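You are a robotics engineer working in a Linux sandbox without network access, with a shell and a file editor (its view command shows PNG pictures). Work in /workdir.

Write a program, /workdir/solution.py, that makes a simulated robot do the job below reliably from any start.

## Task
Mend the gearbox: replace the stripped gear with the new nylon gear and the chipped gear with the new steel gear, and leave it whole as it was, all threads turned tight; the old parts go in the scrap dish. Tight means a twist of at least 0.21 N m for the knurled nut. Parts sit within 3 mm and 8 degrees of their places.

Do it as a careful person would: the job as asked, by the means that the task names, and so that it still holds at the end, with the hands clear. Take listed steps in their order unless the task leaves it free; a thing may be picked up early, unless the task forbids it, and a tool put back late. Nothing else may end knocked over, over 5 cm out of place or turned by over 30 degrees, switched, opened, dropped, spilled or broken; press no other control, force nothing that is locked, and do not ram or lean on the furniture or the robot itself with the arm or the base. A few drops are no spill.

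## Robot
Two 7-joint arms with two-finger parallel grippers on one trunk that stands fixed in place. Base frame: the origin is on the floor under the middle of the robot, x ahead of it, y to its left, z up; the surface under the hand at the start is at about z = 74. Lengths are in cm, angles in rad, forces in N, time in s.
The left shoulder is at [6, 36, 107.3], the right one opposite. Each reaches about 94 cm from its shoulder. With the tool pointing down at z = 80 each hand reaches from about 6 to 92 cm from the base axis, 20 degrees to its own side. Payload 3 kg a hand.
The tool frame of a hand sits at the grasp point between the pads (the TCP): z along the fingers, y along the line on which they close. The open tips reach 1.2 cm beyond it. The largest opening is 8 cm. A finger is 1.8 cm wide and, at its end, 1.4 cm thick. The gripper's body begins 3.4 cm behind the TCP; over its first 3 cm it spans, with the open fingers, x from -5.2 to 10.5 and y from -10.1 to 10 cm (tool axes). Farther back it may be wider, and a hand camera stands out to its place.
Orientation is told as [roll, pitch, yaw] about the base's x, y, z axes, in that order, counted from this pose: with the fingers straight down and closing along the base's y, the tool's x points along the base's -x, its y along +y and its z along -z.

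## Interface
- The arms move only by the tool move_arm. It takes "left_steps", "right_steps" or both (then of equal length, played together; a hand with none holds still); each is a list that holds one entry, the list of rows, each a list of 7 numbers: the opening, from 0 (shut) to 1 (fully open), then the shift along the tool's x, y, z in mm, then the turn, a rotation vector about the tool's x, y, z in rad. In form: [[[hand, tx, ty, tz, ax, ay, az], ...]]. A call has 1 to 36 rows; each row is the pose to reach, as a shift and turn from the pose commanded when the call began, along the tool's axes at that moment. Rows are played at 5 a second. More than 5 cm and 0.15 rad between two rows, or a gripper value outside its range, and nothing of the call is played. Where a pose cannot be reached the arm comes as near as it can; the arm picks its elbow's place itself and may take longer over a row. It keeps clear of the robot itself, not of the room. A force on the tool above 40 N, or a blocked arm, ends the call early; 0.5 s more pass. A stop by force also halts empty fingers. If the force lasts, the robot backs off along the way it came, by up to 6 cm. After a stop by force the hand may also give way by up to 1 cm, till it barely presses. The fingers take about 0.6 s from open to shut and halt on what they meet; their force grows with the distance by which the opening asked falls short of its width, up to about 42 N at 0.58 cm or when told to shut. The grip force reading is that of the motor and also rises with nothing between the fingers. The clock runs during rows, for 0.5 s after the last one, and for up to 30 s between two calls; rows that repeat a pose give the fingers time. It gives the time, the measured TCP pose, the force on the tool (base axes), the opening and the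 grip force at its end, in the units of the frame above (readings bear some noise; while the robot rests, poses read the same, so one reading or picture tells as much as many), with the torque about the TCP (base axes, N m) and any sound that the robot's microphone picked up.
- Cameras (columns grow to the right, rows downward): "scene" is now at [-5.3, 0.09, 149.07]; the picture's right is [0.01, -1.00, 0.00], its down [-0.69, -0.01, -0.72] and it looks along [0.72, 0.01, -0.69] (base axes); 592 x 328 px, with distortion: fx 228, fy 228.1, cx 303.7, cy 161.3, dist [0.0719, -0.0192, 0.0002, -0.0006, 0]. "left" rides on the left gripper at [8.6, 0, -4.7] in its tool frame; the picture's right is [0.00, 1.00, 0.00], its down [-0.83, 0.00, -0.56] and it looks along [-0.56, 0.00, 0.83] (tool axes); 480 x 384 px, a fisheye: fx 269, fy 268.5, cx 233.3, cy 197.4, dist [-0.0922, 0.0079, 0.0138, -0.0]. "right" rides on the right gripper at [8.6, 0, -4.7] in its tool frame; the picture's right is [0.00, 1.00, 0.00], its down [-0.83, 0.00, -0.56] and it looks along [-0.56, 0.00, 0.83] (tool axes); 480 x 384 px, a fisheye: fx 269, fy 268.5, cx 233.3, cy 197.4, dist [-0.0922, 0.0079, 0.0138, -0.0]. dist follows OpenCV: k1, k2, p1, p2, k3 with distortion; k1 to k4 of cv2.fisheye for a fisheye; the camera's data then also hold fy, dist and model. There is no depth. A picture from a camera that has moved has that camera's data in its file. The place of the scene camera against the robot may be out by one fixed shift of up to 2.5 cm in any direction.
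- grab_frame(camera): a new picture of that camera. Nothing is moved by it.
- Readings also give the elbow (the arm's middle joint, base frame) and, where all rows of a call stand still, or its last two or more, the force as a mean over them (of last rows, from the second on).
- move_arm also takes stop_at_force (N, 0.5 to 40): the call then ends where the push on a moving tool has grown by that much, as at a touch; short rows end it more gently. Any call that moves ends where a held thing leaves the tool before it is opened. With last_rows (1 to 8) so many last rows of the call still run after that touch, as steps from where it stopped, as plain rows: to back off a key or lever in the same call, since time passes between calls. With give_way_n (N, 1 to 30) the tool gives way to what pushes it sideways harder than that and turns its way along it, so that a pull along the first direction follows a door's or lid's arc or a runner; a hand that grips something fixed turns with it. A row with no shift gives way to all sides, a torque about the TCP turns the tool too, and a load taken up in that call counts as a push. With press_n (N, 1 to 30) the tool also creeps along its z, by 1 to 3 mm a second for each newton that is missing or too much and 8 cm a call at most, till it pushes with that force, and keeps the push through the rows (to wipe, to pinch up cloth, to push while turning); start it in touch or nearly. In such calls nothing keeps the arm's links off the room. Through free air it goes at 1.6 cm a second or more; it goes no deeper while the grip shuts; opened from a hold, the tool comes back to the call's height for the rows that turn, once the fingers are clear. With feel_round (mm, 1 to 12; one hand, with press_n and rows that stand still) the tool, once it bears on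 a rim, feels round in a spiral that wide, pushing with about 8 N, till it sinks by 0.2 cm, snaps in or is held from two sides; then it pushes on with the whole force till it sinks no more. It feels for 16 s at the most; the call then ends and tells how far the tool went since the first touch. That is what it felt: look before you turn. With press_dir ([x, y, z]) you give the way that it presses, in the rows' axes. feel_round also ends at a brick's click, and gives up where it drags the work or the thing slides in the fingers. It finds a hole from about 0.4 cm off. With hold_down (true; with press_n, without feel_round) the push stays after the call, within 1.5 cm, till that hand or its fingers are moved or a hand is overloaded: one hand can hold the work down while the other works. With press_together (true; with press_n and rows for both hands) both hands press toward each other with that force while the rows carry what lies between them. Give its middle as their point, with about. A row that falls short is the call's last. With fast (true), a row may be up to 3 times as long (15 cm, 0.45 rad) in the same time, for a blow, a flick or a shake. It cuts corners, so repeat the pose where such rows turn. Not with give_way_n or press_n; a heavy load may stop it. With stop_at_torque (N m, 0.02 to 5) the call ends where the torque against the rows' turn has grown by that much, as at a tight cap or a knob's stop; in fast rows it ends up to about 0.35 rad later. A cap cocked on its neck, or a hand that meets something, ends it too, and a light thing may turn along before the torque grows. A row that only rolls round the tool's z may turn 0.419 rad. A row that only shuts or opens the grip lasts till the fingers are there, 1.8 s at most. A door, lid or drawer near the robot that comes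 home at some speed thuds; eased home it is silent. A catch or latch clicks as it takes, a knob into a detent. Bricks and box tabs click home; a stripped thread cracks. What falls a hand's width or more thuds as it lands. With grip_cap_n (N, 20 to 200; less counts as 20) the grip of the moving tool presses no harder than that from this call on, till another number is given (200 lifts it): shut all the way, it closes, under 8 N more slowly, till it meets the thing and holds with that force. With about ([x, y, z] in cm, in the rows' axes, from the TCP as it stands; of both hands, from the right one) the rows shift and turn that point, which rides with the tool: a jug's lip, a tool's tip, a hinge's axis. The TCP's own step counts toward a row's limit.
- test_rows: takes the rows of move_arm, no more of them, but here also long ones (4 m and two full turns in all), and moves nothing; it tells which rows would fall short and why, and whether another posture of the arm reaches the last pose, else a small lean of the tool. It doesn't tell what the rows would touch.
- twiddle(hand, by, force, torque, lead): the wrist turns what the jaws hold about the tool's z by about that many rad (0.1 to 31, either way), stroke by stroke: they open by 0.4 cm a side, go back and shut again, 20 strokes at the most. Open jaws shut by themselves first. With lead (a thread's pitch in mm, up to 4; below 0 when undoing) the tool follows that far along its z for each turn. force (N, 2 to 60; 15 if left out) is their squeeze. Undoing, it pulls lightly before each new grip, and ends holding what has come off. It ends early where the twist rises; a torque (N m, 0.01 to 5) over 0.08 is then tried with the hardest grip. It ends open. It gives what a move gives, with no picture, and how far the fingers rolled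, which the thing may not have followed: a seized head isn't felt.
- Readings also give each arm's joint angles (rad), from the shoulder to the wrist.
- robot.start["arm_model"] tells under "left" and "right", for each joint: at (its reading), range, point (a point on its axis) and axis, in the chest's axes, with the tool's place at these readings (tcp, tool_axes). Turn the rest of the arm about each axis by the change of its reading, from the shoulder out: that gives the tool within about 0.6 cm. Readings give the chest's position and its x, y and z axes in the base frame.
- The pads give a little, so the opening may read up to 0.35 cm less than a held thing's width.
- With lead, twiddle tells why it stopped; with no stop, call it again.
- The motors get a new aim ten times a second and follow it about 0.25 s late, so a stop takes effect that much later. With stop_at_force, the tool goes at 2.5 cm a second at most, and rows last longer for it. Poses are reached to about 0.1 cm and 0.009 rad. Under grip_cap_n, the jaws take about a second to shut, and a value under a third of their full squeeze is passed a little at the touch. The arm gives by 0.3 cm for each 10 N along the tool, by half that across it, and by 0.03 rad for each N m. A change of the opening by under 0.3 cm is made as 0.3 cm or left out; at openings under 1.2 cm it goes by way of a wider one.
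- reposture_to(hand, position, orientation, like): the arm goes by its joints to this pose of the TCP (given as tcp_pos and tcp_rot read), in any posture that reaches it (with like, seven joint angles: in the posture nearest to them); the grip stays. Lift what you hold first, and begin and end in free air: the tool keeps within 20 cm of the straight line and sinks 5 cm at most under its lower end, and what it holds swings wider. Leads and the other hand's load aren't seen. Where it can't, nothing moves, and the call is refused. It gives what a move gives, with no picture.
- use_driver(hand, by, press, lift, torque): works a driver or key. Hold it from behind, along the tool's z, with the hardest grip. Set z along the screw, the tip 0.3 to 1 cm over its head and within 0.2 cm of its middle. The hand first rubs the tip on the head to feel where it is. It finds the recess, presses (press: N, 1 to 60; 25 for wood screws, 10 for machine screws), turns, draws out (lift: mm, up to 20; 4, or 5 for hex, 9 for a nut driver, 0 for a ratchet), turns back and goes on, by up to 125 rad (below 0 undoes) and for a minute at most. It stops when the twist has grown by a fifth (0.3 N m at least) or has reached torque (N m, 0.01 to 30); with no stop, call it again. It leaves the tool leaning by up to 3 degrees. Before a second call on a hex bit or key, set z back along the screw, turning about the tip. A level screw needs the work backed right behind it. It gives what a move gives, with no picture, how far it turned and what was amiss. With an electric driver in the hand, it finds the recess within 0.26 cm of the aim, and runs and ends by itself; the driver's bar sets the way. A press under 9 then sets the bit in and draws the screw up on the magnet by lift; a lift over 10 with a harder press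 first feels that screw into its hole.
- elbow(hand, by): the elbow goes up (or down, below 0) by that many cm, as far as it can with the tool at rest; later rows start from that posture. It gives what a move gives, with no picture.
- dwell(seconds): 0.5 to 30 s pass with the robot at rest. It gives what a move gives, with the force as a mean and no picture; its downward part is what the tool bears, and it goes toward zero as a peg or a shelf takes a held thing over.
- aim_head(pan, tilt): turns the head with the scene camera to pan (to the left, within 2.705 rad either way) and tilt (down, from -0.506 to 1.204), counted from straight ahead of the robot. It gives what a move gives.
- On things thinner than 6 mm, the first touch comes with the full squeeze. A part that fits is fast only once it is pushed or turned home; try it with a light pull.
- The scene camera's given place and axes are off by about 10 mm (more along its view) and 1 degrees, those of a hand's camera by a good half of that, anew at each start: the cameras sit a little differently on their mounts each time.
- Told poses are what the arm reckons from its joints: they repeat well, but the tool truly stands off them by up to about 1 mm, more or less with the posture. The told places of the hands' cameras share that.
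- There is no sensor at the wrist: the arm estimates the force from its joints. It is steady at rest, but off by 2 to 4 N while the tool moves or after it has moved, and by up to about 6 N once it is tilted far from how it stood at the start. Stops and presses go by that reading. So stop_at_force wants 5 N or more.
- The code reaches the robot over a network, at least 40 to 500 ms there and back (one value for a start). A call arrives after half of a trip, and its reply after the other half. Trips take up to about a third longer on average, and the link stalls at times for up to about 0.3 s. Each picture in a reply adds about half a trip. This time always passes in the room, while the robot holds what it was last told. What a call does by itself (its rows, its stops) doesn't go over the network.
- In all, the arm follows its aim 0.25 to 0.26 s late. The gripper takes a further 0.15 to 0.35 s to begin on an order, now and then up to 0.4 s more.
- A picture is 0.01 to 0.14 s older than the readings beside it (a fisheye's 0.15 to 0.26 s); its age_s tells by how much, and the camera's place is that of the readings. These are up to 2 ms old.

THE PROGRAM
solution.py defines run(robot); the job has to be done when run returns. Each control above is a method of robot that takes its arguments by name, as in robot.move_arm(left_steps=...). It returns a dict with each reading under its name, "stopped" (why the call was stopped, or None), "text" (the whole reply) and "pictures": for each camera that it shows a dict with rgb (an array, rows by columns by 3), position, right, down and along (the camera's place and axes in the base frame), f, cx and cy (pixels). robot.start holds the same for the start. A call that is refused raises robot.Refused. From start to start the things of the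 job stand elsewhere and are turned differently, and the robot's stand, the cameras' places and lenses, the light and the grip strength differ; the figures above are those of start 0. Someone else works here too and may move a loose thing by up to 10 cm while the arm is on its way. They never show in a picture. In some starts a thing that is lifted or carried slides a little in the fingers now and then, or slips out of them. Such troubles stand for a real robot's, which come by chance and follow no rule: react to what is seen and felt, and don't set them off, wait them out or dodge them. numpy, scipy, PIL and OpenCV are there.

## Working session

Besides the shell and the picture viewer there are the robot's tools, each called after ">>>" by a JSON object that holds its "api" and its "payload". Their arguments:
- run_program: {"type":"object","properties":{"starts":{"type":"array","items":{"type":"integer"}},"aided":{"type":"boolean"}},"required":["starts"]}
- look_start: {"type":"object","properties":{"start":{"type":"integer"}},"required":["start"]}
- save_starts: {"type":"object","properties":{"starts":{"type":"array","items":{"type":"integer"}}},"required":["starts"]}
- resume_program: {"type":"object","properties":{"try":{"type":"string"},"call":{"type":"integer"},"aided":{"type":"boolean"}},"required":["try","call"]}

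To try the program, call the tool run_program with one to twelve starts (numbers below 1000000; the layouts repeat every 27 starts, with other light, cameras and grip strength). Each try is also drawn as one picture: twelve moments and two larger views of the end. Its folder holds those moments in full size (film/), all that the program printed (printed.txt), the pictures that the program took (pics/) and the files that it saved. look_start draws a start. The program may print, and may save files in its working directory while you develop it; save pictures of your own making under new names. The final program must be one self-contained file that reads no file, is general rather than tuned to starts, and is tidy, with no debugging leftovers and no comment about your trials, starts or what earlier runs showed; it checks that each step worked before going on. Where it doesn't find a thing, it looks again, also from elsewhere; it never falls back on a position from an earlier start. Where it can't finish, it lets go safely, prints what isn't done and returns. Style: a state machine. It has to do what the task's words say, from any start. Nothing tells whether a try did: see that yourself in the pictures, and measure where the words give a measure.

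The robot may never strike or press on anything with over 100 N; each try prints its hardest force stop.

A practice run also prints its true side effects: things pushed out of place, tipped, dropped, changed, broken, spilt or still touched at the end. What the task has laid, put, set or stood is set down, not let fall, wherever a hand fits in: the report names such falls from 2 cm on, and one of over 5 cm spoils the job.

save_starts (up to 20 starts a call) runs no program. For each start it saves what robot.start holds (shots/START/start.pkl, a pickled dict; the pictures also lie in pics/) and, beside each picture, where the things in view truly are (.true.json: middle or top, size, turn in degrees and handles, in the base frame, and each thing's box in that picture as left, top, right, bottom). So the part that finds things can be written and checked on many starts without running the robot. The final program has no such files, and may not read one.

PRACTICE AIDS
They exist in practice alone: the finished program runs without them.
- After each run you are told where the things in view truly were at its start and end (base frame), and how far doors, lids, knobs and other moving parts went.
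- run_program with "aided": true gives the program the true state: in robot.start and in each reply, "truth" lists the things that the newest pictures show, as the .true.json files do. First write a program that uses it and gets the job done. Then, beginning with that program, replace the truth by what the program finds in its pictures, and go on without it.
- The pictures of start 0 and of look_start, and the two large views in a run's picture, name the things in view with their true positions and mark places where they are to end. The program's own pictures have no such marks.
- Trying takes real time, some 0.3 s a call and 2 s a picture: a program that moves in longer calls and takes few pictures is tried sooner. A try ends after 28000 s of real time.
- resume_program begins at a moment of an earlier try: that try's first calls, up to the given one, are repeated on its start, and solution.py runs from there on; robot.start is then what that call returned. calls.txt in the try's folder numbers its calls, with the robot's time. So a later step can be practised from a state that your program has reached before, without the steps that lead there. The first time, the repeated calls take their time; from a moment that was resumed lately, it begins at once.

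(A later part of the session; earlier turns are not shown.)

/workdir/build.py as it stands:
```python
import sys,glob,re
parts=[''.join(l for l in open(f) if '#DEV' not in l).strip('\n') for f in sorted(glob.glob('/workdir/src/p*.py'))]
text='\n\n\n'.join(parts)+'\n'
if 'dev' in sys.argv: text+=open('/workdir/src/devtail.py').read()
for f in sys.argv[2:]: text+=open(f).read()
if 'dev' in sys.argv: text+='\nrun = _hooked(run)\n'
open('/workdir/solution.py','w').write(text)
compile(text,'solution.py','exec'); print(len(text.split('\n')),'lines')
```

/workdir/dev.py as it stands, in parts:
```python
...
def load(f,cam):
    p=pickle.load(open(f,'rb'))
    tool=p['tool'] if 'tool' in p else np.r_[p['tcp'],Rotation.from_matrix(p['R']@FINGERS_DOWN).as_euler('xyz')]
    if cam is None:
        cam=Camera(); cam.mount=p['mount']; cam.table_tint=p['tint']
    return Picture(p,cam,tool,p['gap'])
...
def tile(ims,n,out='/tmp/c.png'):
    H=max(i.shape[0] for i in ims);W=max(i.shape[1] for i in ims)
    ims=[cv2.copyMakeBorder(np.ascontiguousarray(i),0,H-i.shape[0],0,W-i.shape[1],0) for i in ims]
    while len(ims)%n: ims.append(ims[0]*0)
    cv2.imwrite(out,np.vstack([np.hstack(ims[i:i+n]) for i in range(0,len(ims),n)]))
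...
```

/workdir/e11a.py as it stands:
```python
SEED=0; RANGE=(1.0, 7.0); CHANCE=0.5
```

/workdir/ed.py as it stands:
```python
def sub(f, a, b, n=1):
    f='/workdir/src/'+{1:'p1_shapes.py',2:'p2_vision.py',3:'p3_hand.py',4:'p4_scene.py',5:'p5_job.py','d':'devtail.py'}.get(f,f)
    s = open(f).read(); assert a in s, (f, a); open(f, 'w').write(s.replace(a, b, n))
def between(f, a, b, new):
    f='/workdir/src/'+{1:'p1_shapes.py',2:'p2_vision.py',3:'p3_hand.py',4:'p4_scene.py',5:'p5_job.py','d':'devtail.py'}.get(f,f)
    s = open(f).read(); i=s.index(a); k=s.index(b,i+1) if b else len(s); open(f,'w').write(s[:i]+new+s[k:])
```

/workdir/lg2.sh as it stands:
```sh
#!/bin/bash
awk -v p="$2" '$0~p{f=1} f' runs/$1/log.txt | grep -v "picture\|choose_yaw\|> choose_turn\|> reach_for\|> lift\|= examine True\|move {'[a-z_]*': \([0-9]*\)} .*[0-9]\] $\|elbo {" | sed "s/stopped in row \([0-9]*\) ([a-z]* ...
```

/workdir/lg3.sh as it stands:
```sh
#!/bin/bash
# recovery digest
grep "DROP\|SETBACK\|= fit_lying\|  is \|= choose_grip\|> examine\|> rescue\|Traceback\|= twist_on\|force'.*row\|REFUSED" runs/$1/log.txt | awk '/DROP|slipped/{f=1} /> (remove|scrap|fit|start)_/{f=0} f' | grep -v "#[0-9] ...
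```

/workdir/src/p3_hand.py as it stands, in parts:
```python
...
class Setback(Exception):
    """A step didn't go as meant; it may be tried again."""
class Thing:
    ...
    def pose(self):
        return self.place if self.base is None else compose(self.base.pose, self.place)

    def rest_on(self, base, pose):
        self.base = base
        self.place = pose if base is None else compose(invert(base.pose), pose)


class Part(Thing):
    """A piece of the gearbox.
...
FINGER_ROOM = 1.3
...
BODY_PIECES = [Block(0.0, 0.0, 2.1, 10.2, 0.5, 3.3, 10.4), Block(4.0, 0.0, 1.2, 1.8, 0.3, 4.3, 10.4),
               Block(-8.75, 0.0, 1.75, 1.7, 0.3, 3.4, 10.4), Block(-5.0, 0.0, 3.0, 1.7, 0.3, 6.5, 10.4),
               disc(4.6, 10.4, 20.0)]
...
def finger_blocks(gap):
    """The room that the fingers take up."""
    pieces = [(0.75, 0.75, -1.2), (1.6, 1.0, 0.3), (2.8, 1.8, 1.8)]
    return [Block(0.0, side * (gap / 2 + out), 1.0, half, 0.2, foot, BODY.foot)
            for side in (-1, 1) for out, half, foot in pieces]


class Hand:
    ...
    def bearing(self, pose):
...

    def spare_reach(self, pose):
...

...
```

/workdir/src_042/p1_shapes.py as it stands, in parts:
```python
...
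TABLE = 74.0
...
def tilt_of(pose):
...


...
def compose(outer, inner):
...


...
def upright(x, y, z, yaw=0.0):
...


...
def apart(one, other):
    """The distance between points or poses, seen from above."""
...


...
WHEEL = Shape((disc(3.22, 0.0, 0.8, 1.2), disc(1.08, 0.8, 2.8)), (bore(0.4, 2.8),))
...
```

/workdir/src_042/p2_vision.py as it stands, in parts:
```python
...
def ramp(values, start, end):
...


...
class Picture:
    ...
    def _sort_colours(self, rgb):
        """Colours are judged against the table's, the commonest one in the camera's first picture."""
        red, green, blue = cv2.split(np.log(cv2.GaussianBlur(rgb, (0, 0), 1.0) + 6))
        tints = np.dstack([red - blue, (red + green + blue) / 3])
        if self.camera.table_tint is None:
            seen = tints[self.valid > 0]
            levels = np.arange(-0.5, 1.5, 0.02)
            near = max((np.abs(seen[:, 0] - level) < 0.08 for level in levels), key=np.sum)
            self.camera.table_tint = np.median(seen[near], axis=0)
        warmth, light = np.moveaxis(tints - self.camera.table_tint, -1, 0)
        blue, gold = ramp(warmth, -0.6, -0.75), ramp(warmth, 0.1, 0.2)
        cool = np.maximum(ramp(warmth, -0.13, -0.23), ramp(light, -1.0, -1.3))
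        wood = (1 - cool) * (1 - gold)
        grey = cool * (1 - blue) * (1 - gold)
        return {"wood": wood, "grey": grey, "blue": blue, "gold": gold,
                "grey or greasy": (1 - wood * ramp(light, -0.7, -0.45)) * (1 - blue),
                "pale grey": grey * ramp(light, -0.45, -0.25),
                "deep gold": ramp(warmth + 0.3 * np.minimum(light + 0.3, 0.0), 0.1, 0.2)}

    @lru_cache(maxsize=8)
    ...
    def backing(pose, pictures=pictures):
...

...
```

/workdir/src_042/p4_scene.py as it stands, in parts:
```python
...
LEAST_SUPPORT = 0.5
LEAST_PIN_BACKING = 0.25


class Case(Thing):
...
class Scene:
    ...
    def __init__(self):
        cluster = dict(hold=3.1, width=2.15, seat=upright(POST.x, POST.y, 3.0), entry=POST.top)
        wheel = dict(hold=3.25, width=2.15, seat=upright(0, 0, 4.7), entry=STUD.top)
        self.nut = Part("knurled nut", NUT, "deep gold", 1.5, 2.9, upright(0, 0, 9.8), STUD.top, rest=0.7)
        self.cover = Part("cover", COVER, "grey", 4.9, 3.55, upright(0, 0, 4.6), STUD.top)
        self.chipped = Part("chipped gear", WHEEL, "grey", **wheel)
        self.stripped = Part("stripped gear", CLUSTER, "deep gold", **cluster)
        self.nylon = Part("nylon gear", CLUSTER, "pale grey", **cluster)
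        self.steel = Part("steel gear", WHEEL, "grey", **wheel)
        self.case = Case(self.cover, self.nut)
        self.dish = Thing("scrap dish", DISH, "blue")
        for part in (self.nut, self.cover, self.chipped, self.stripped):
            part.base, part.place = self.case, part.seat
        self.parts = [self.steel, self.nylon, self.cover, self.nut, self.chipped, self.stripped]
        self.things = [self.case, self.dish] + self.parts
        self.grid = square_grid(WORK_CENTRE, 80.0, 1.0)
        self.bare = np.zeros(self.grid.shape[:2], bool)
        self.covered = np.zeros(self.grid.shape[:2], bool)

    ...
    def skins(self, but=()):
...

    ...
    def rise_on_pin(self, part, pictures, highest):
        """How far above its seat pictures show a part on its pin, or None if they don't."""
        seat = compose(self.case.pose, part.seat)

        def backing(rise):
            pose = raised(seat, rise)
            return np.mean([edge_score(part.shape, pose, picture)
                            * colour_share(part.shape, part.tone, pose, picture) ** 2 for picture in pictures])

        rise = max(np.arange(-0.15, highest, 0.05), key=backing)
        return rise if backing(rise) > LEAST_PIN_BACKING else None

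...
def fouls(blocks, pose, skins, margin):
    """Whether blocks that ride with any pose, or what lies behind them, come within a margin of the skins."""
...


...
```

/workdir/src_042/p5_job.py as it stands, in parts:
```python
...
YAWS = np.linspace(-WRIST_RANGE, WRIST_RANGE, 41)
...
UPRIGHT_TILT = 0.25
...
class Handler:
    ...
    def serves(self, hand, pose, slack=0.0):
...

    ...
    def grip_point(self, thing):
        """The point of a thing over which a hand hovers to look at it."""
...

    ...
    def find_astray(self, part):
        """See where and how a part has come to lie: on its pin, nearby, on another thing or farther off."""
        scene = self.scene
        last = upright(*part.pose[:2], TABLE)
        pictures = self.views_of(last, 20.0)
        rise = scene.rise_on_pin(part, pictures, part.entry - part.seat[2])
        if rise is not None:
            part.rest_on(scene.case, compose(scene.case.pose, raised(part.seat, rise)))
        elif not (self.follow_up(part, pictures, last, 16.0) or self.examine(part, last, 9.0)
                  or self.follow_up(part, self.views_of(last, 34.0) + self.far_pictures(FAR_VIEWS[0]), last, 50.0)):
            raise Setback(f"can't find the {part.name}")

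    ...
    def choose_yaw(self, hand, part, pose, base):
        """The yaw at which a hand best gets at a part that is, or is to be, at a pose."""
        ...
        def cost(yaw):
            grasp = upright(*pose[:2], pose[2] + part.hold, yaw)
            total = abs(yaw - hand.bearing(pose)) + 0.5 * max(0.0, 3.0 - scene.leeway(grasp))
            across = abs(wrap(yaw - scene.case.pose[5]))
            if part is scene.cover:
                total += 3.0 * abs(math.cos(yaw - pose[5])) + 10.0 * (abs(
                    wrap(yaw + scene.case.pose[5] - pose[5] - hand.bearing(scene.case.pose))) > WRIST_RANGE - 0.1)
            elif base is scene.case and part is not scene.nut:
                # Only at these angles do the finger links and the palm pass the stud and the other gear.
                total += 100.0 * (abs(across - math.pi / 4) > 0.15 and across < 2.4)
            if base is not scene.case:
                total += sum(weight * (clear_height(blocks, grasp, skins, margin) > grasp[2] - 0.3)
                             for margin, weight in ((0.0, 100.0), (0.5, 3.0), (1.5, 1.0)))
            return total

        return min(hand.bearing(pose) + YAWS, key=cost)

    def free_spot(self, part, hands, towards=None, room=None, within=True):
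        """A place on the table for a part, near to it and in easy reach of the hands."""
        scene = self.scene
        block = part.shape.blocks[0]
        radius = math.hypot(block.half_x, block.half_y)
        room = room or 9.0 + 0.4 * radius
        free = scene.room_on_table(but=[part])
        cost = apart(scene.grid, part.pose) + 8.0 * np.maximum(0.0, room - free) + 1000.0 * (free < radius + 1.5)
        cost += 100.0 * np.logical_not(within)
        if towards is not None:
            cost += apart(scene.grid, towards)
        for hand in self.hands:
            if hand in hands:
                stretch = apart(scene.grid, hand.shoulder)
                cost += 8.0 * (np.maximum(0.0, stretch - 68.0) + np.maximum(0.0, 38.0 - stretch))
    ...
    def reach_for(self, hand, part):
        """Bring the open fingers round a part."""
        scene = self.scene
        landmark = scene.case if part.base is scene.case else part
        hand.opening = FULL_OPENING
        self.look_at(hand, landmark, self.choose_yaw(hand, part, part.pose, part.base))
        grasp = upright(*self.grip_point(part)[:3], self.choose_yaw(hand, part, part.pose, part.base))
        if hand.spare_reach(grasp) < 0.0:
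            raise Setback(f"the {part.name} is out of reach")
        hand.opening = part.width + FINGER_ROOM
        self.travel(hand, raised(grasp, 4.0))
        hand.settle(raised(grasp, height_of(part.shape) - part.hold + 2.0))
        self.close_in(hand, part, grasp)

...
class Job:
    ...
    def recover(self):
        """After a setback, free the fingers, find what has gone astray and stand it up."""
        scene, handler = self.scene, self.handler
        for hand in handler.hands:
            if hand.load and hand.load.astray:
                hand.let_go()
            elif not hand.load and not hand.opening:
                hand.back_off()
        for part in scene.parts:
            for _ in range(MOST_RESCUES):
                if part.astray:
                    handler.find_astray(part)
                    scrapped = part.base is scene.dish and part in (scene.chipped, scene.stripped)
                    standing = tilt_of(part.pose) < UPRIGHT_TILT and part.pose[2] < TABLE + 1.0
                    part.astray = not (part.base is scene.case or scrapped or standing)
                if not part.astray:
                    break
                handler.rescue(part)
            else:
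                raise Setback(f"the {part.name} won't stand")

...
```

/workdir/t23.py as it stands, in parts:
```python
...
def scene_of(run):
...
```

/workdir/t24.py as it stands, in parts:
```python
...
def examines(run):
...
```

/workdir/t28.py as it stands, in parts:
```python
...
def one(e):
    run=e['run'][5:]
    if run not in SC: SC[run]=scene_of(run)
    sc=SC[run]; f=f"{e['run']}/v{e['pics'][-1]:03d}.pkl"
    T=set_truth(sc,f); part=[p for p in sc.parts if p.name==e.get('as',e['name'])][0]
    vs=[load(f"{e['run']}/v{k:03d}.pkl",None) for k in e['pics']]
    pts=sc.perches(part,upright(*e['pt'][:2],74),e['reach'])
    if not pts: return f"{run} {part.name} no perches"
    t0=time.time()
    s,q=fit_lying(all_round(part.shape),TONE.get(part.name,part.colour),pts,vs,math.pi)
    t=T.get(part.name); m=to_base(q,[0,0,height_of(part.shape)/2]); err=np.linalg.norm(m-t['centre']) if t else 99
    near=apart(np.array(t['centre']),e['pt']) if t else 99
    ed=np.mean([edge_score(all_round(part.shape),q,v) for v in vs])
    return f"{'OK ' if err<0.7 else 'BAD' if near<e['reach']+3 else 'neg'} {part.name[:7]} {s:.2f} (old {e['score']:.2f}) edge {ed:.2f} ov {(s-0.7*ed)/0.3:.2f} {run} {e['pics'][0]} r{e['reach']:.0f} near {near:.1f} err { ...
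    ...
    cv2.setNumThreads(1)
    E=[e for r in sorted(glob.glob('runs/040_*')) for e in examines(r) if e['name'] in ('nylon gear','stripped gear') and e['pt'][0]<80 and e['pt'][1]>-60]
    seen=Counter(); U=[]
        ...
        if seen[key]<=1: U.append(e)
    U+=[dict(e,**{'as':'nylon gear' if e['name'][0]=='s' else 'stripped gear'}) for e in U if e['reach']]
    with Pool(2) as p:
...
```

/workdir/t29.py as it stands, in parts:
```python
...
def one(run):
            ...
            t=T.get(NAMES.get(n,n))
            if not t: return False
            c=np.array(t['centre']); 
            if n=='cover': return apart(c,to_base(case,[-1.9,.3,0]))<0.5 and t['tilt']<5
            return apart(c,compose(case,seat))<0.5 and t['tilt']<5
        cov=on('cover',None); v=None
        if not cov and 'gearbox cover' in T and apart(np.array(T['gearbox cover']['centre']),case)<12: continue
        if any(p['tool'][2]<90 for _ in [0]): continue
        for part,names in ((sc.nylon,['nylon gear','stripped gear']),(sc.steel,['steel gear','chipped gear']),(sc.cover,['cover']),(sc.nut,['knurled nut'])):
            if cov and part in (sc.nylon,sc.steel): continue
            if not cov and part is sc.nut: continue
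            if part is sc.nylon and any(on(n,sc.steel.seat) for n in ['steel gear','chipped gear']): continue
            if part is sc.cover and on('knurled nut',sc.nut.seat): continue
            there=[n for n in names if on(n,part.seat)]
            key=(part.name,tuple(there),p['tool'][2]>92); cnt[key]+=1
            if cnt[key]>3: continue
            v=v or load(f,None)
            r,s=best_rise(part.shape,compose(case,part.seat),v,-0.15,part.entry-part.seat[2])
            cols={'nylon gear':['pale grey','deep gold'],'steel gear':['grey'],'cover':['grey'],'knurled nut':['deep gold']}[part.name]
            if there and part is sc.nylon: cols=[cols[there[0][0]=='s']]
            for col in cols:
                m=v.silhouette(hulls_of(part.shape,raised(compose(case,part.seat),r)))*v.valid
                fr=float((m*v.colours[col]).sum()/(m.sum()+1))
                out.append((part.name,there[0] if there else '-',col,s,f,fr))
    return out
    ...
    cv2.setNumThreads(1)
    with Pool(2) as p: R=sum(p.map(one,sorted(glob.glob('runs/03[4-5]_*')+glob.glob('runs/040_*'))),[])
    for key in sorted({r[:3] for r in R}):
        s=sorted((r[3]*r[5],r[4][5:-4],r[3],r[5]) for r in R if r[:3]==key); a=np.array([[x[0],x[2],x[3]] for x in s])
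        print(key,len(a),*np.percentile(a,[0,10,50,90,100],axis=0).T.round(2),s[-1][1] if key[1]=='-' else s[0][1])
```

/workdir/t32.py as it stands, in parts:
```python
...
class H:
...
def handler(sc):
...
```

View /tmp/c.png

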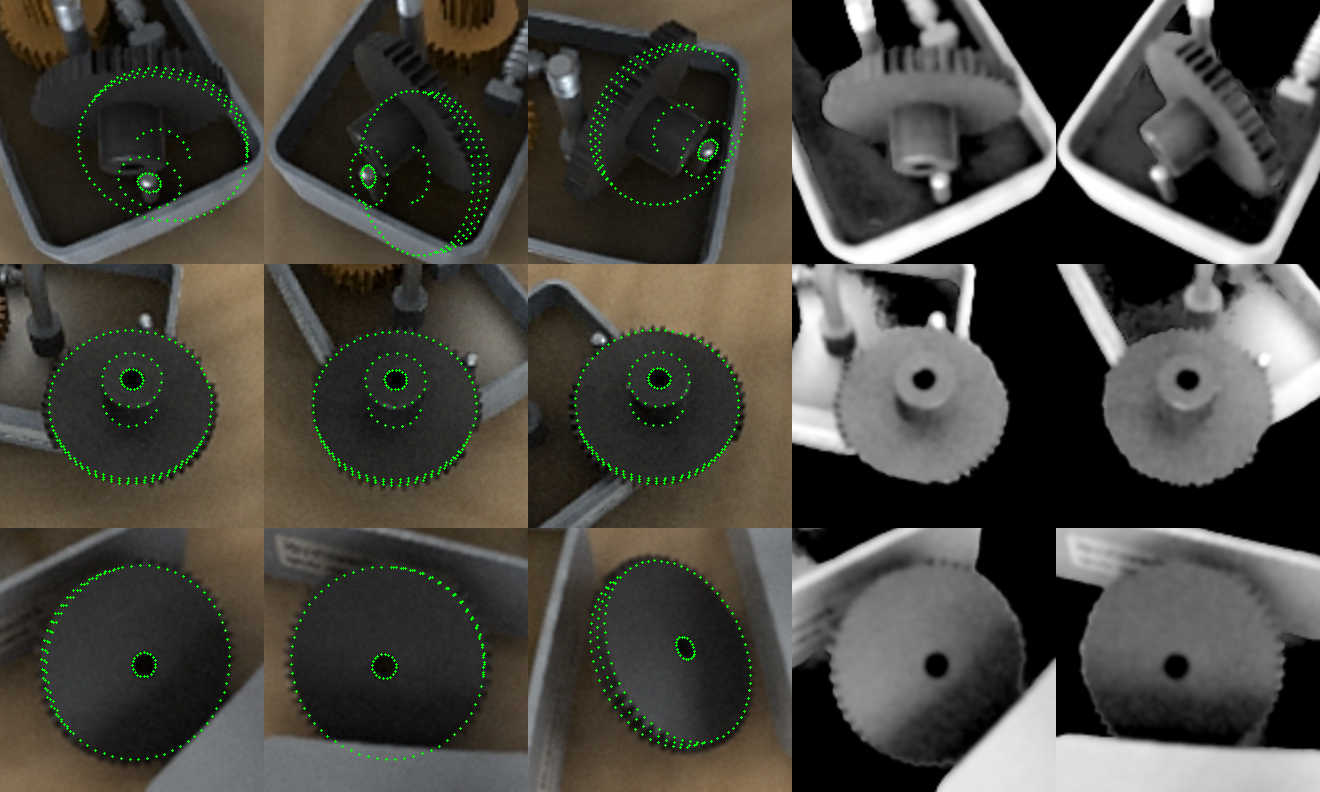

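```bash
cd /workdir && cat > /tmp/p.py <<'EOF'
from ed import *
sub(2,'''                "pale grey": grey * ramp(light, -0.45, -0.25),
''','''                "pale grey": grey * ramp(light, -0.45, -0.25),
                "dark grey": grey * ramp(warmth, -0.1, -0.2) * ramp(light, -0.1, -0.3),
''')
sub(4,'self.chipped = Part("chipped gear", WHEEL, "grey"','self.chipped = Part("chipped gear", WHEEL, "dark grey"')
sub(4,'''        return rise if backing(rise) > LEAST_PIN_BACKING else None''','''        return rise if backing(rise) > (LEAST_COVER_BACKING if part is self.cover else LEAST_PIN_BACKING) else None''')
sub(4,'LEAST_PIN_BACKING = 0.25\n','LEAST_PIN_BACKING = 0.25\nLEAST_COVER_BACKING = 0.4  # the open case has much the same outline\n')
sub(5,'''        rise = scene.rise_on_pin(part, pictures, part.entry - part.seat[2])
''','''        near = apart(last, scene.case.pose) < 15.0
        rise = scene.rise_on_pin(part, pictures, part.entry - part.seat[2]) if near else None
''')
sub(5,'''                             for margin, weight in ((0.0, 100.0), (0.5, 3.0), (1.5, 1.0)))
            return total

        return min(hand.bearing(pose) + YAWS, key=cost)
''','''                             for margin, weight in ((0.0, 100.0), (0.5, 3.0), (1.5, 1.0)))
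                total += 1000.0 * self.cramped(part, grasp)
            return total

        return min(hand.bearing(pose) + YAWS, key=cost)

    def cramped(self, part, grasp):
        """Whether a hand at a part would run into other things."""
        blocks = BODY_PIECES + finger_blocks(part.width + FINGER_ROOM)
        return fouls(blocks, grasp, self.scene.skins(but=[part]), 0.2)

    def grasp_of(self, hand, part):
        return upright(*self.grip_point(part)[:3], self.choose_yaw(hand, part, part.pose, part.base))

    def stands_free(self, part):
        """Whether a part stands upright on the table or in the dish, with room for any hand that reaches it."""
        return tilt_of(part.pose) < UPRIGHT_TILT and part.pose[2] < TABLE + 1.0 and not any(
            self.cramped(part, self.grasp_of(hand, part)) for hand in self.hands if self.serves(hand, part.pose))
''')
sub(5,'''        grasp = upright(*self.grip_point(part)[:3], self.choose_yaw(hand, part, part.pose, part.base))
        if hand.spare_reach(grasp) < 0.0:
            raise Setback(f"the {part.name} is out of reach")
''','''        grasp = self.grasp_of(hand, part)
        if hand.spare_reach(grasp) < 0.0:
            raise Setback(f"the {part.name} is out of reach")
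        if landmark is part and self.cramped(part, grasp):
            part.astray = True
            raise Setback(f"the {part.name} stands too close to other things")
''')
sub(5,'''                    standing = tilt_of(part.pose) < UPRIGHT_TILT and part.pose[2] < TABLE + 1.0
                    part.astray = not (part.base is scene.case or scrapped or standing)
''','''                    part.astray = not (part.base is scene.case or scrapped or handler.stands_free(part))
''')
EOF
python3 /tmp/p.py; python3 - <<'EOF'
s=open('/workdir/t28.py').read()
s=s.replace("TONE.get(part.name,part.colour)","part.tone").replace("glob.glob('runs/040_*')","glob.glob('runs/04[013]_*')").replace("e['name'] in ('nylon gear','stripped gear') and e['pt'][0]<80","e['name'] in ('chipped gear',) and 30<e['pt'][0]<80").replace("U+=[dict(e,**{'as':'nylon gear' if e['name'][0]=='s' else 'stripped gear'}) for e in U if e['reach']]","U+=[dict(e,**{'as':'chipped gear'}) for r in ('runs/040_start3','runs/040_start1') for e in examines(r) if e['reach'] and e['name'][:3]=='str'][:2]")
open('/workdir/t35.py','w').write(s)
s=open('/workdir/t29.py').read()
s=s.replace("'steel gear':['grey']","'steel gear':['grey','dark grey']").replace("for part,names in ((sc.nylon,['nylon gear','stripped gear']),(sc.steel,['steel gear','chipped gear']),(sc.cover,['cover']),(sc.nut,['knurled nut'])):","for part,names in ((sc.steel,['steel gear','chipped gear']),):").replace("r[3]*r[5]","r[3]*r[5]**2")
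open('/workdir/t36.py','w').write(s)
EOF
OMP_NUM_THREADS=1 python3 t36.py;  OMP_NUM_THREADS=1 timeout 450 python3 t35.py
```

```text
('steel gear', '-', 'dark grey') 66 [0.01 0.01 0.03 0.06 0.08] [0.26 0.27 0.34 0.39 0.44] [0.15 0.21 0.29 0.41 0.5 ] 034_start6/v022
('steel gear', '-', 'grey') 66 [0.01 0.03 0.07 0.14 0.24] [0.26 0.27 0.34 0.39 0.44] [0.21 0.31 0.46 0.63 0.93] 034_start6/v031
('steel gear', 'chipped gear', 'dark grey') 27 [0.24 0.27 0.36 0.41 0.43] [0.31 0.36 0.4  0.46 0.49] [0.82 0.85 0.95 0.97 0.97] 035_start14/v016
('steel gear', 'chipped gear', 'grey') 27 [0.29 0.33 0.4  0.44 0.47] [0.31 0.36 0.4  0.46 0.49] [0.89 0.96 1.   1.   1.  ] 035_start14/v016
('steel gear', 'steel gear', 'dark grey') 25 [0.   0.   0.01 0.01 0.03] [0.46 0.53 0.6  0.64 0.67] [0.02 0.07 0.11 0.13 0.23] 034_start0/v052
('steel gear', 'steel gear', 'grey') 25 [0.46 0.53 0.6  0.64 0.67] [0.46 0.53 0.6  0.64 0.67] [1. 1. 1. 1. 1.] 040_start9/v104
OK  chipped 0.72 (old 0.74) edge 0.69 ov 0.80 040_start16 55 r0 near 0.8 err 0.1 tilt 139/138 z 75.7 at [66.  3.] 5s
OK  chipped 0.78 (old 0.81) edge 0.72 ov 0.91 040_start16 61 r0 near 1.3 err 0.1 tilt 140/138 z 75.8 at [45. 17.] 3s
OK  chipped 0.76 (old 0.78) edge 0.68 ov 0.95 040_start16 67 r0 near 0.2 err 0.0 tilt 1/0 z 75.4 at [46. 22.] 3s
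OK  chipped 0.48 (old 0.49) edge 0.40 ov 0.69 040_start3 21 r0 near 3.5 err 0.6 tilt 26/0 z 80.2 at [67.  4.] 7s
OK  chipped 0.71 (old 0.71) edge 0.65 ov 0.86 040_start3 24 r9 near 0.1 err 0.1 tilt 1/0 z 79.9 at [66.  4.] 54s
OK  chipped 0.69 (old 0.69) edge 0.61 ov 0.89 040_start3 27 r0 near 0.0 err 0.0 tilt 1/0 z 80.0 at [66.  5.] 7s
OK  chipped 0.73 (old 0.74) edge 0.64 ov 0.94 040_start3 33 r0 near 0.1 err 0.1 tilt 1/0 z 75.4 at [46.  1.] 3s
OK  chipped 0.80 (old 0.82) edge 0.74 ov 0.93 040_start9 38 r0 near 0.4 err 0.1 tilt 139/138 z 75.7 at [65.  7.] 3s
OK  chipped 0.79 (old 0.82) edge 0.73 ov 0.95 040_start9 44 r0 near 0.9 err 0.1 tilt 178/180 z 75.4 at [66. -2.] 3s
OK  chipped 0.75 (old 0.77) edge 0.68 ov 0.90 040_start9 50 r0 near 1.3 err 0.1 tilt 139/138 z 75.7 at [69.  6.] 3s
OK  chipped 0.75 (old 0.77) edge 0.66 ov 0.95 040_start9 56 r0 near 0.5 err 0.1 tilt 2/0 z 75.3 at [67.  2.] 3s
OK  chipped 0.77 (old 0.76) edge 0.74 ov 0.83 041_start16 52 r0 near 0.6 err 0.1 tilt 139/138 z 75.8 at [67.  2.] 6s
OK  chipped 0.78 (old 0.78) edge 0.70 ov 0.95 041_start16 58 r0 near 0.4 err 0.1 tilt 179/180 z 75.4 at [59.  0.] 3s
OK  chipped 0.77 (old 0.77) edge 0.71 ov 0.92 041_start16 64 r0 near 1.1 err 0.1 tilt 139/138 z 75.8 at [61.  5.] 3s
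OK  chipped 0.76 (old 0.76) edge 0.69 ov 0.93 041_start16 70 r0 near 0.0 err 0.1 tilt 1/0 z 75.4 at [59.  2.] 3s
OK  chipped 0.65 (old 0.64) edge 0.58 ov 0.80 041_start3 21 r0 near 2.5 err 0.2 tilt 6/0 z 80.0 at [66.  5.] 5s
OK  chipped 0.73 (old 0.73) edge 0.63 ov 0.95 041_start3 27 r0 near 0.7 err 0.1 tilt 1/0 z 75.4 at [46.  0.] 3s
OK  chipped 0.71 (old 0.70) edge 0.65 ov 0.86 043_start3 21 r0 near 2.2 err 0.0 tilt 3/0 z 80.0 at [66.  5.] 5s
OK  chipped 0.73 (old 0.73) edge 0.64 ov 0.95 043_start3 27 r0 near 0.1 err 0.1 tilt 1/0 z 75.4 at [46.  1.] 3s
BAD chipped 0.46 (old 0.45) edge 0.36 ov 0.69 043_start7 64 r9 near 2.6 err 1.0 tilt 91/90 z 81.1 at [ 50. -10.] 63s
neg chipped 0.34 (old 0.49) edge 0.47 ov 0.01 043_start7 108 r0 near 28.1 err 31.6 tilt 56/90 z 75.8 at [ 81. -11.] 3s
neg chipped 0.51 (old 0.50) edge 0.50 ov 0.53 040_start3 52 r9 near 24.4 err 27.2 tilt 132/0 z 78.8 at [78.  9.] 63s
neg chipped 0.42 (old 0.54) edge 0.37 ov 0.53 040_start1 49 r9 near 24.2 err 30.0 tilt 62/0 z 78.2 at [72. -4.] 68s
```

```bash
cd /workdir && sed -i 's/^LEAST_PIN_BACKING = 0.25/LEAST_PIN_BACKING = 0.22/' src/p4_scene.py && cat > t37.py <<'EOF'
from t32 import *
done=set()
for r in sorted(glob.glob('runs/0[23][0-9]_start*')+glob.glob('runs/04*_start*'))[::-1]:
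    k=int(r.split('start')[1])%27
    if k in done or not os.path.exists(r+'/v004.pkl'): continue
    try: sc=scene_of(r[5:])
    except Exception as e: continue
    done.add(k); h=handler(sc); h.hands=[H(1),H(-1)]
    out=[]
    for p in (sc.nylon,sc.steel):
        for hand in h.hands:
            if h.serves(hand,p.pose):
                g=h.grasp_of(hand,p); sk=sc.skins(but=[p]); B=BODY_PIECES+finger_blocks(p.width+FINGER_ROOM)
                out.append(max([-1]+[m for m in (0.2,0.5,1,2) if not fouls(B,g,sk,m)]))
    print(k,out,end='; ')
print(len(done))
EOF
python3 t37.py
```

```text
7 [2, 2]; 3 [2, 2, 2]; 21 [2, 2, 2]; 1 [2, 2, 2]; 16 [2, 2, 2]; 9 [2, 2, 1]; 10 [2, 1]; 24 [2, 1, 2, 2]; 19 [2, 2, 2]; 12 [2, 2, 1]; 5 [2, 2]; 2 [2, 2]; 14 [2, 2, 2]; 13 [2, 2]; 11 [2, 2, 2]; 8 [2, 1]; 6 [2, 1]; 4 [2, 1, 2]; 26 [2, 1]; 25 [2, 2]; 20 [2, 2, 1]; 15 [2, 0.2]; 0 [2, 2, 1]; 18 [2, 2, 2]; 23 [2, 2, 2]; 22 [2, 2, -1]; 17 [2, 2]; 27
```

```bash
cd /workdir && python3 - <<'EOF'
s=open('t37.py').read()
s=s.replace("    out=[]\n","    out=[]\n    for q in (sc.nut,sc.cover,sc.chipped,sc.stripped): q.base=q.place=None\n").replace("    print(k,out","        p.rest_on(sc.case,compose(sc.case.pose,p.seat))\n    print(k,out")
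open('t37.py','w').write(s)
EOF
python3 t37.py
```

```text
7 [2, 2]; 3 [2, 2, 2]; 21 [2, 2, 2]; 1 [2, 2, 2]; 16 [2, 1, 2]; 9 [2, 2, 1]; 10 [2, 2]; 24 [2, 1, 2, 2]; 19 [2, 2, 2]; 12 [2, 2, 1]; 5 [2, 2]; 2 [2, 2]; 14 [2, 2, 2]; 13 [2, 2]; 11 [2, 2, 2]; 8 [2, 2]; 6 [2, 1]; 4 [2, 1, 2]; 26 [2, 2]; 25 [2, 2]; 20 [2, 2, 1]; 15 [2, 0.5]; 0 [2, 2, 1]; 18 [2, 2, 2]; 23 [2, 2, 2]; 22 [2, 2, 0.5]; 17 [2, 2]; 27
```

```bash
cd /workdir && echo "SEED=1; RANGE=(1.0, 13.0); CHANCE=0.35" > e11a.py && python3 build.py dev e11a.py e11.py
```

```text
1921 lines
```

>>> {"api": "run_program", "payload": {"starts": [1,4,12,15,22,25], "aided": true}}

```text
start 1: the program ran to its end; ended at 1313 s after 691 calls; force stops 0; side effects: none; picture: runs/044_start1/film.png
truly, at the start (base frame, cm): gear case middle [69.2, -6.1, 79.6], turned -113.0 degrees; nylon gear middle [58.7, 15.2, 75.9], turned -125.0 degrees; steel gear middle [67.5, 23.9, 75.4], turned -85.0 degrees; gearbox cover middle [66.6, -11.3, 81.2], turned -113.0 degrees; knurled nut middle [65.5, -12.9, 84.7], turned -113.0 degrees; scrap top [68.0, -33.0, 74.4], turned -90.0 degrees; scrap dish middle [68.0, -33.0, 75.1], turned -90.0 degrees
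truly, at the end (base frame, cm): gear case middle [69.1, -6.4, 79.6], turned -113.0 degrees; steel gear middle [65.4, -13.2, 80.1], turned -20.0 degrees; gearbox cover middle [66.5, -11.6, 81.2], turned -113.0 degrees; knurled nut middle [65.4, -13.2, 84.7], turned -60.0 degrees; stripped gear middle [71.3, -35.4, 76.3], turned 166.0 degrees; chipped gear middle [64.8, -33.1, 75.8], turned 18.0 degrees; scrap top [68.0, -33.0, 74.4], turned -90.0 degrees; scrap dish middle [68.0, -33.0, 75.1], turned -90.0 degrees
SCRAP_CHIPPED_GEAR: the chipped gear slipped out of the fingers
SCRAP_CHIPPED_GEAR: the right arm refused a call: row 1 steps farther than a row can; nothing moved
SCRAP_CHIPPED_GEAR: the chipped gear slipped out of the fingers
FIT_NYLON_GEAR: the nylon gear slipped out of the fingers
FIT_STEEL_GEAR: the steel gear slipped out of the fingers
The nut has taken a twist of 0.41 N m.
The gearbox is mended.

start 4: the program ran to its end; ended at 474 s after 228 calls; force stops 0; side effects: none; picture: runs/044_start4/film.png
truly, at the start (base frame, cm): gear case middle [68.2, -9.1, 79.6], turned -67.0 degrees; nylon gear middle [51.6, 9.7, 75.9], turned -81.0 degrees; steel gear middle [75.4, 25.0, 75.4], turned -99.0 degrees; gearbox cover middle [70.0, -14.5, 81.2], turned -67.0 degrees; knurled nut middle [70.5, -16.4, 84.7], turned -67.0 degrees; scrap top [68.0, -33.0, 74.4], turned -90.0 degrees; scrap dish middle [68.0, -33.0, 75.1], turned -90.0 degrees
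truly, at the end (base frame, cm): gear case middle [68.2, -9.1, 79.6], turned -67.0 degrees; nylon gear middle [51.6, 9.7, 75.9], turned -81.0 degrees; steel gear middle [75.4, 25.0, 75.4], turned -99.0 degrees; gearbox cover middle [53.2, -13.7, 76.5], turned -136.0 degrees; knurled nut middle [48.8, -22.7, 74.9], turned -89.0 degrees; stripped gear middle [68.7, -12.3, 78.9], turned -67.0 degrees; chipped gear middle [70.5, -16.4, 80.1], turned -67.0 degrees; scrap top [68.0, -33.0, 74.4], turned -90.0 degrees; scrap dish middle [68.0, -33.0, 75.1], turned -90.0 degrees
REMOVE_COVER: the cover slipped out of the fingers
REMOVE_COVER: can't get a grip on the cover as it lies
REMOVE_COVER: can't get a grip on the cover as it lies
REMOVE_COVER: can't get a grip on the cover as it lies
REMOVE_COVER: can't get a grip on the cover as it lies
REMOVE_COVER: can't get a grip on the cover as it lies
Not done: REMOVE_COVER, SCRAP_CHIPPED_GEAR, SCRAP_STRIPPED_GEAR, FIT_NYLON_GEAR, FIT_STEEL_GEAR, FIT_COVER, START_NUT, TIGHTEN_NUT, CHECK_SCRAP

start 12: the program ran to its end; ended at 1495 s after 720 calls; force stops 0; side effects: none; picture: runs/044_start12/film.png
truly, at the start (base frame, cm): gear case middle [72.5, 0.1, 79.6], turned -92.0 degrees; nylon gear middle [52.0, 21.3, 75.9], turned -70.0 degrees; steel gear middle [68.9, 19.6, 75.4], turned -93.0 degrees; gearbox cover middle [71.7, -5.6, 81.2], turned -92.0 degrees; knurled nut middle [71.4, -7.5, 84.7], turned -92.0 degrees; scrap top [63.0, -28.0, 74.4], turned -90.0 degrees; scrap dish middle [63.0, -28.0, 75.1], turned -90.0 degrees
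truly, at the end (base frame, cm): gear case middle [72.5, 0.1, 79.6], turned -93.0 degrees; nylon gear middle [71.5, -3.0, 78.9], turned 137.0 degrees; steel gear middle [71.3, -7.5, 80.1], turned -89.0 degrees; gearbox cover middle [71.7, -5.7, 81.2], turned -93.0 degrees; knurled nut middle [71.3, -7.5, 84.7], turned 50.0 degrees; stripped gear middle [66.2, -30.3, 76.3], turned -135.0 degrees; chipped gear middle [59.8, -27.9, 75.8], turned -133.0 degrees; scrap top [63.0, -28.0, 74.4], turned -90.0 degrees; scrap dish middle [63.0, -28.0, 75.1], turned -90.0 degrees
SCRAP_STRIPPED_GEAR: the stripped gear slipped out of the fingers
FIT_NYLON_GEAR: the nylon gear slipped out of the fingers
START_NUT: the knurled nut slipped out of the fingers
The nut has taken a twist of 0.47 N m.
The gearbox is mended.

start 15: the program ran to its end; ended at 1235 s after 600 calls; force stops 0; side effects: none; picture: runs/044_start15/film.png
truly, at the start (base frame, cm): gear case middle [69.3, 28.3, 79.6], turned -85.0 degrees; nylon gear middle [57.4, 25.4, 75.9], turned -128.0 degrees; steel gear middle [63.7, 34.5, 75.4], turned -88.0 degrees; gearbox cover middle [69.3, 22.5, 81.2], turned -85.0 degrees; knurled nut middle [69.2, 20.6, 84.7], turned -85.0 degrees; scrap top [64.3, -3.3, 74.4], turned -137.0 degrees; scrap dish middle [64.3, -3.3, 75.1], turned -137.0 degrees
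truly, at the end (base frame, cm): gear case middle [69.1, 28.2, 79.6], turned -86.0 degrees; gearbox cover middle [69.0, 22.4, 81.2], turned -86.0 degrees; knurled nut middle [68.8, 20.5, 84.7], turned -29.0 degrees; stripped gear middle [64.7, -7.5, 76.3], turned -164.0 degrees; chipped gear middle [62.1, -1.0, 75.8], turned -85.0 degrees; scrap top [64.3, -3.4, 74.4], turned -137.0 degrees
SCRAP_STRIPPED_GEAR: the stripped gear slipped out of the fingers
SCRAP_STRIPPED_GEAR: can't find the stripped gear
SCRAP_STRIPPED_GEAR: something is in the way at the stripped gear
The nut has taken a twist of 0.33 N m.
The gearbox is mended.

start 22: the program ran to its end; ended at 1136 s after 555 calls; force stops 0; side effects: none; picture: runs/044_start22/film.png
truly, at the start (base frame, cm): gear case middle [72.9, 4.9, 79.6], turned -88.0 degrees; nylon gear middle [44.7, 4.4, 75.9], turned -125.0 degrees; steel gear middle [68.4, 13.7, 75.4], turned -86.0 degrees; gearbox cover middle [72.6, -0.9, 81.2], turned -88.0 degrees; knurled nut middle [72.3, -2.8, 84.7], turned -88.0 degrees; scrap top [64.3, -22.9, 74.4], turned 110.0 degrees; scrap dish middle [64.3, -22.9, 75.1], turned 110.0 degrees
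truly, at the end (base frame, cm): gear case middle [72.9, 4.8, 79.6], turned -89.0 degrees; nylon gear middle [72.2, 1.6, 78.9], turned 48.0 degrees; steel gear middle [72.3, -2.9, 80.1], turned -112.0 degrees; gearbox cover middle [72.5, -1.0, 81.2], turned -89.0 degrees; knurled nut middle [72.3, -2.9, 84.7], turned -28.0 degrees; stripped gear middle [66.5, -19.7, 76.3], turned -180.0 degrees; chipped gear middle [61.3, -24.1, 75.8], turned -128.0 degrees; scrap top [64.3, -22.9, 74.4], turned 110.0 degrees; scrap dish middle [64.3, -22.9, 75.1], turned 110.0 degrees
REMOVE_COVER: the cover slipped out of the fingers
SCRAP_STRIPPED_GEAR: the stripped gear slipped out of the fingers
FIT_NYLON_GEAR: the fingers missed the nylon gear
FIT_NYLON_GEAR: the nylon gear slipped out of the fingers
FIT_COVER: the cover slipped out of the fingers
The nut has taken a twist of 0.47 N m.
The gearbox is mended.

start 25: the program ran to its end; ended at 1667 s after 793 calls; force stops 0; side effects: none; picture: runs/044_start25/film.png
truly, at the start (base frame, cm): gear case middle [80.7, -0.5, 79.6], turned -121.0 degrees; nylon gear middle [68.3, 25.5, 75.9], turned -85.0 degrees; steel gear middle [78.6, 33.9, 75.4], turned -100.0 degrees; gearbox cover middle [77.3, -5.1, 81.2], turned -121.0 degrees; knurled nut middle [76.0, -6.6, 84.7], turned -121.0 degrees; scrap top [73.0, -28.0, 74.4], turned -90.0 degrees; scrap dish middle [73.0, -28.0, 75.1], turned -90.0 degrees
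truly, at the end (base frame, cm): gear case middle [80.6, -0.5, 79.6], turned -122.0 degrees; gearbox cover middle [77.2, -5.2, 81.2], turned -121.0 degrees; knurled nut middle [75.9, -6.6, 84.7], turned -12.0 degrees; stripped gear middle [76.2, -30.3, 76.3], turned 90.0 degrees; chipped gear middle [69.8, -28.1, 75.8], turned -137.0 degrees; scrap top [73.0, -28.1, 74.4], turned -90.0 degrees
REMOVE_COVER: the cover slipped out of the fingers
SCRAP_STRIPPED_GEAR: the stripped gear slipped out of the fingers
FIT_COVER: the cover slipped out of the fingers
START_NUT: the knurled nut slipped out of the fingers
The nut has taken a twist of 0.42 N m.
The gearbox is mended.
```

```bash
cd /workdir; ./lg3.sh 044_start4 170 | head -14; grep -B9 -A3 REFUSED runs/044_start1/log.txt | sed "s/ \+/ /g; s/np.float64//g; s/array//g; s/\[ /[/g; s/'[a-z]*_steps': //; s/(the readings.*//" | cut -c1-260; ./lg3.sh 044_start15 170 | head -40; python3 - <<'EOF'
import sys; sys.path.insert(0,'/workdir')
from t25 import *
e=examines('runs/044_start4')[0]; print(e)
ims=[load(f'runs/044_start4/v{k:03d}.pkl',None).lens['rgb'][::-1,::-1,::-1] for k in e['pics']]
print(tr(f"runs/044_start4/v{e['pics'][0]:03d}.pkl",'gearbox cover'))
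tile(ims,3)
EOF
```

```text
 DROP cover at [-1.96 -1.92 12.57]
 SETBACK the cover slipped out of the fingers
 > examine cover [58. -13. 74. 0. 0. 0.] 5.0
 = fit_lying 0.62 [60.72 -16.71 76.54 0.9 0. 2.07] 10 seeds
 = fit_lying 0.73 [61.02 -16.96 76.48 1.23 0. 1.99] 4 seeds
 is cover on None [61.02 -16.96 76.48 -1.23 -0.01 -1.15] ERR [9.39 -2.15 4.18] tilt 2.95 yaw 1.219 
 > rescue cover
 SETBACK can't get a grip on the cover as it lies
 > examine cover [54. -11. 74. 0. 0. 0.] 5.0
 = fit_lying 0.62 [58.82 -14.46 77.47 0.82 0. 2.09] 8 seeds
 = fit_lying 0.68 [60.01 -14.36 76.27 1.17 0. 2. ] 3 seeds
 is cover on None [60.01 -14.36 76.27 -1.17 -0.02 -1.14] ERR [8.38 0.44 3.97] tilt 2.95 yaw 1.230 
 > rescue cover
 SETBACK can't get a grip on the cover as it lies
 = examine True
 is chipped gear on None [67.58 -14.15 80.25 1.78 0. 1.59] ERR [-1.32 -0.05 5.15] tilt 1.75 
 > rescue chipped gear
 > choose_grip right chipped gear
 test_rows every row is in reach
 = choose_grip Grip(pose=([70.13, -14.1 , 81.04, -0. , 0.6 , 0.02]), width=2.16, lean=(-0.43), flaw=(2.548097245096172))
 #167 356.7 move {6} [71.81, -14.01, 91.6] [-0.004, 0.003, 0.021] F [-1.9, 0.3, -0.7] Tz 0.08 g 3.74 0.2 E [30, -28, 129] 
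 #168 358.5 move {6} [71.79, -14.07, 91.66] [-0.004, 0.522, 0.021] F [0.0, 0.9, 2.5] Tz 0.2 g 3.74 0.2 E [37, -27, 111] right hand out of reach, approached as far as the arm can: row 5 (row 5: the arm is stretched; short by 0.0 cm and 0.07 rad)
 #169 360.7 move {24, 'stop_at_force': 8} [71.62, -14.18, 89.54] [0.005, 0.545, 0.017] F [-1.3, -1.0, 1.8] Tz -0.1 g 3.74 0.0 E [37, -27, 109] right hand out of reach, approached as far as the arm can: row 8 (row 8: the arm is stretched; short by 0.4 cm and 0.
 REFUSED move_arm row 1 steps farther than a row can; nothing moved
 SETBACK the right arm refused a call: row 1 steps farther than a row can; nothing moved
 > find_astray chipped gear
 #170 362.9 move {7} [67.55, -14.14, 93.99] [-0.007, 0.002, 0.346] F [-0.9, 0.4, 0.2] Tz 0.06 g 7.94 0.1 E [27, -31, 132] 
 DROP stripped gear at [6.52 -2.56 11.51]
 SETBACK the stripped gear slipped out of the fingers
 > examine stripped gear [79. 11. 74. 0. 0. 0.] 0.0
 = fit_lying 0.52 [78.97 9.78 76.31 1.91 0. -3.12] 1 seeds
 > examine stripped gear [66.87 13.89 74. 0. 0. 0. ] 9.0
 = fit_lying 0.45 [77.21 11.68 75.67 0.77 0. 1.4 ] 26 seeds
 = fit_lying 0.56 [78.07 9.55 77.45 2.07 0. 3.13] 1 seeds
 > examine stripped gear [79. 11. 74. 0. 0. 0.] 0.0
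 = fit_lying 0.53 [78.57 9.65 76.78 2.28 0. 3.09] 1 seeds
 > examine stripped gear [24. 13. 74. 0. 0. 0.] 0.0
 = fit_lying 0.35 [22.01 12.49 74.98 1.19 0. 0.04] 1 seeds
 > examine stripped gear [25. 0. 74. 0. 0. 0.] 0.0
 = fit_lying 0.35 [23.53 -2.43 75.34 2.07 0. -1.7 ] 1 seeds
 > examine stripped gear [25. -8. 74. 0. 0. 0.] 0.0
 = fit_lying 0.28 [22.98 -8.45 74.2 0.58 0. -0.4 ] 1 seeds
 SETBACK can't find the stripped gear
 > examine stripped gear [79. 11. 74. 0. 0. 0.] 0.0
 = fit_lying 0.65 [78.76 9.66 76.62 2.02 0. 3.08] 1 seeds
 is stripped gear on None [78.76 9.66 76.62 2.02 0. 3.08] ERR [0.16 -1.64 4.52] tilt 2.06 
 > rescue stripped gear
 = choose_grip Grip(pose=([78.7 , 10.42, 76.68, 0.25, -0.32, -1.59]), width=4.56, lean=(0.93), flaw=(0.7716960206944713))
 SETBACK something is in the way at the stripped gear
 > examine stripped gear [79. 11. 74. 0. 0. 0.] 0.0
 = fit_lying 0.57 [78.2 9.54 77.18 2.04 0. 2.94] 1 seeds
 > examine stripped gear [78.76 9.66 74. 0. 0. 0. ] 9.0
 = fit_lying 0.68 [78.79 9.68 76.32 2.07 0. -3.11] 11 seeds
 = fit_lying 0.68 [78.61 9.61 76.69 2.1 0. 3.13] 1 seeds
 is stripped gear on None [78.61 9.61 76.69 2.1 0. 3.13] ERR [0.01 -1.69 4.59] tilt 2.06 
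 > rescue stripped gear
 = choose_grip Grip(pose=([78.52, 10.36, 76.7 , 0.25, -0.4 , -1.55]), width=4.56, lean=(0.93), flaw=(0.7716960206944713))
 > examine stripped gear [46. 2. 74. 0. 0. 0.] 0.0
 = fit_lying 0.73 [46.26 1.88 74. 0.01 0. 2.08] 1 seeds
 is stripped gear on None [46.26 1.88 74. 0. 0. 2.08] ERR [-0.04 -0.02 0. ] tilt 0.00 
 is stripped gear on right [46.29 1.86 75.5 0. 0. 2.08] ERR [-0.01 -0.04 0. ] tilt 0.00 -0.09999999999999876
 is nylon gear on left [57.46 25.4 75.46 -0. 0. -0. ] ERR [-0.04 -0. -0.04] tilt 0.00 0.05000000000000138
 is steel gear on left [63.65 34.51 75.44 -0. 0. 0. ] ERR [-0.05 0.01 0.04] tilt 0.00 1.3322676295501878e-15
 is cover on left [42.83 18.1 75.53 -0. 0. -1.49] ERR [0. 0.02 0.03] tilt 0.00 yaw 0.015 1.3322676295501878e-15
 is knurled nut on left [54.97 11.99 75.51 0. -0. -3.14] ERR [-0.03 0.09 0.01] tilt 0.00 0.05000000000000138
 = twist_on_nut 0.09499999999999997
 = twist_on_nut 0.33249999999999996
{'run': 'runs/044_start4', 'name': 'cover', 'pt': array([ 58., -13.,  74.,   0.,   0.,   0.]), 'reach': 5.0, 'pics': [18, 19, 20], 'score': 0.62, 'pose': array([ 60.72, -16.71,  76.54,   0.9 ,   0.  ,   2.07])}
{'name': 'gearbox cover', 'centre': [53.2, -13.7, 76.5], 'size': [15.2, 9.6, 5.2], 'yaw': -136.0, 'tilt': 169, 'foot_top_z': [72.3, 80.7]}
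```

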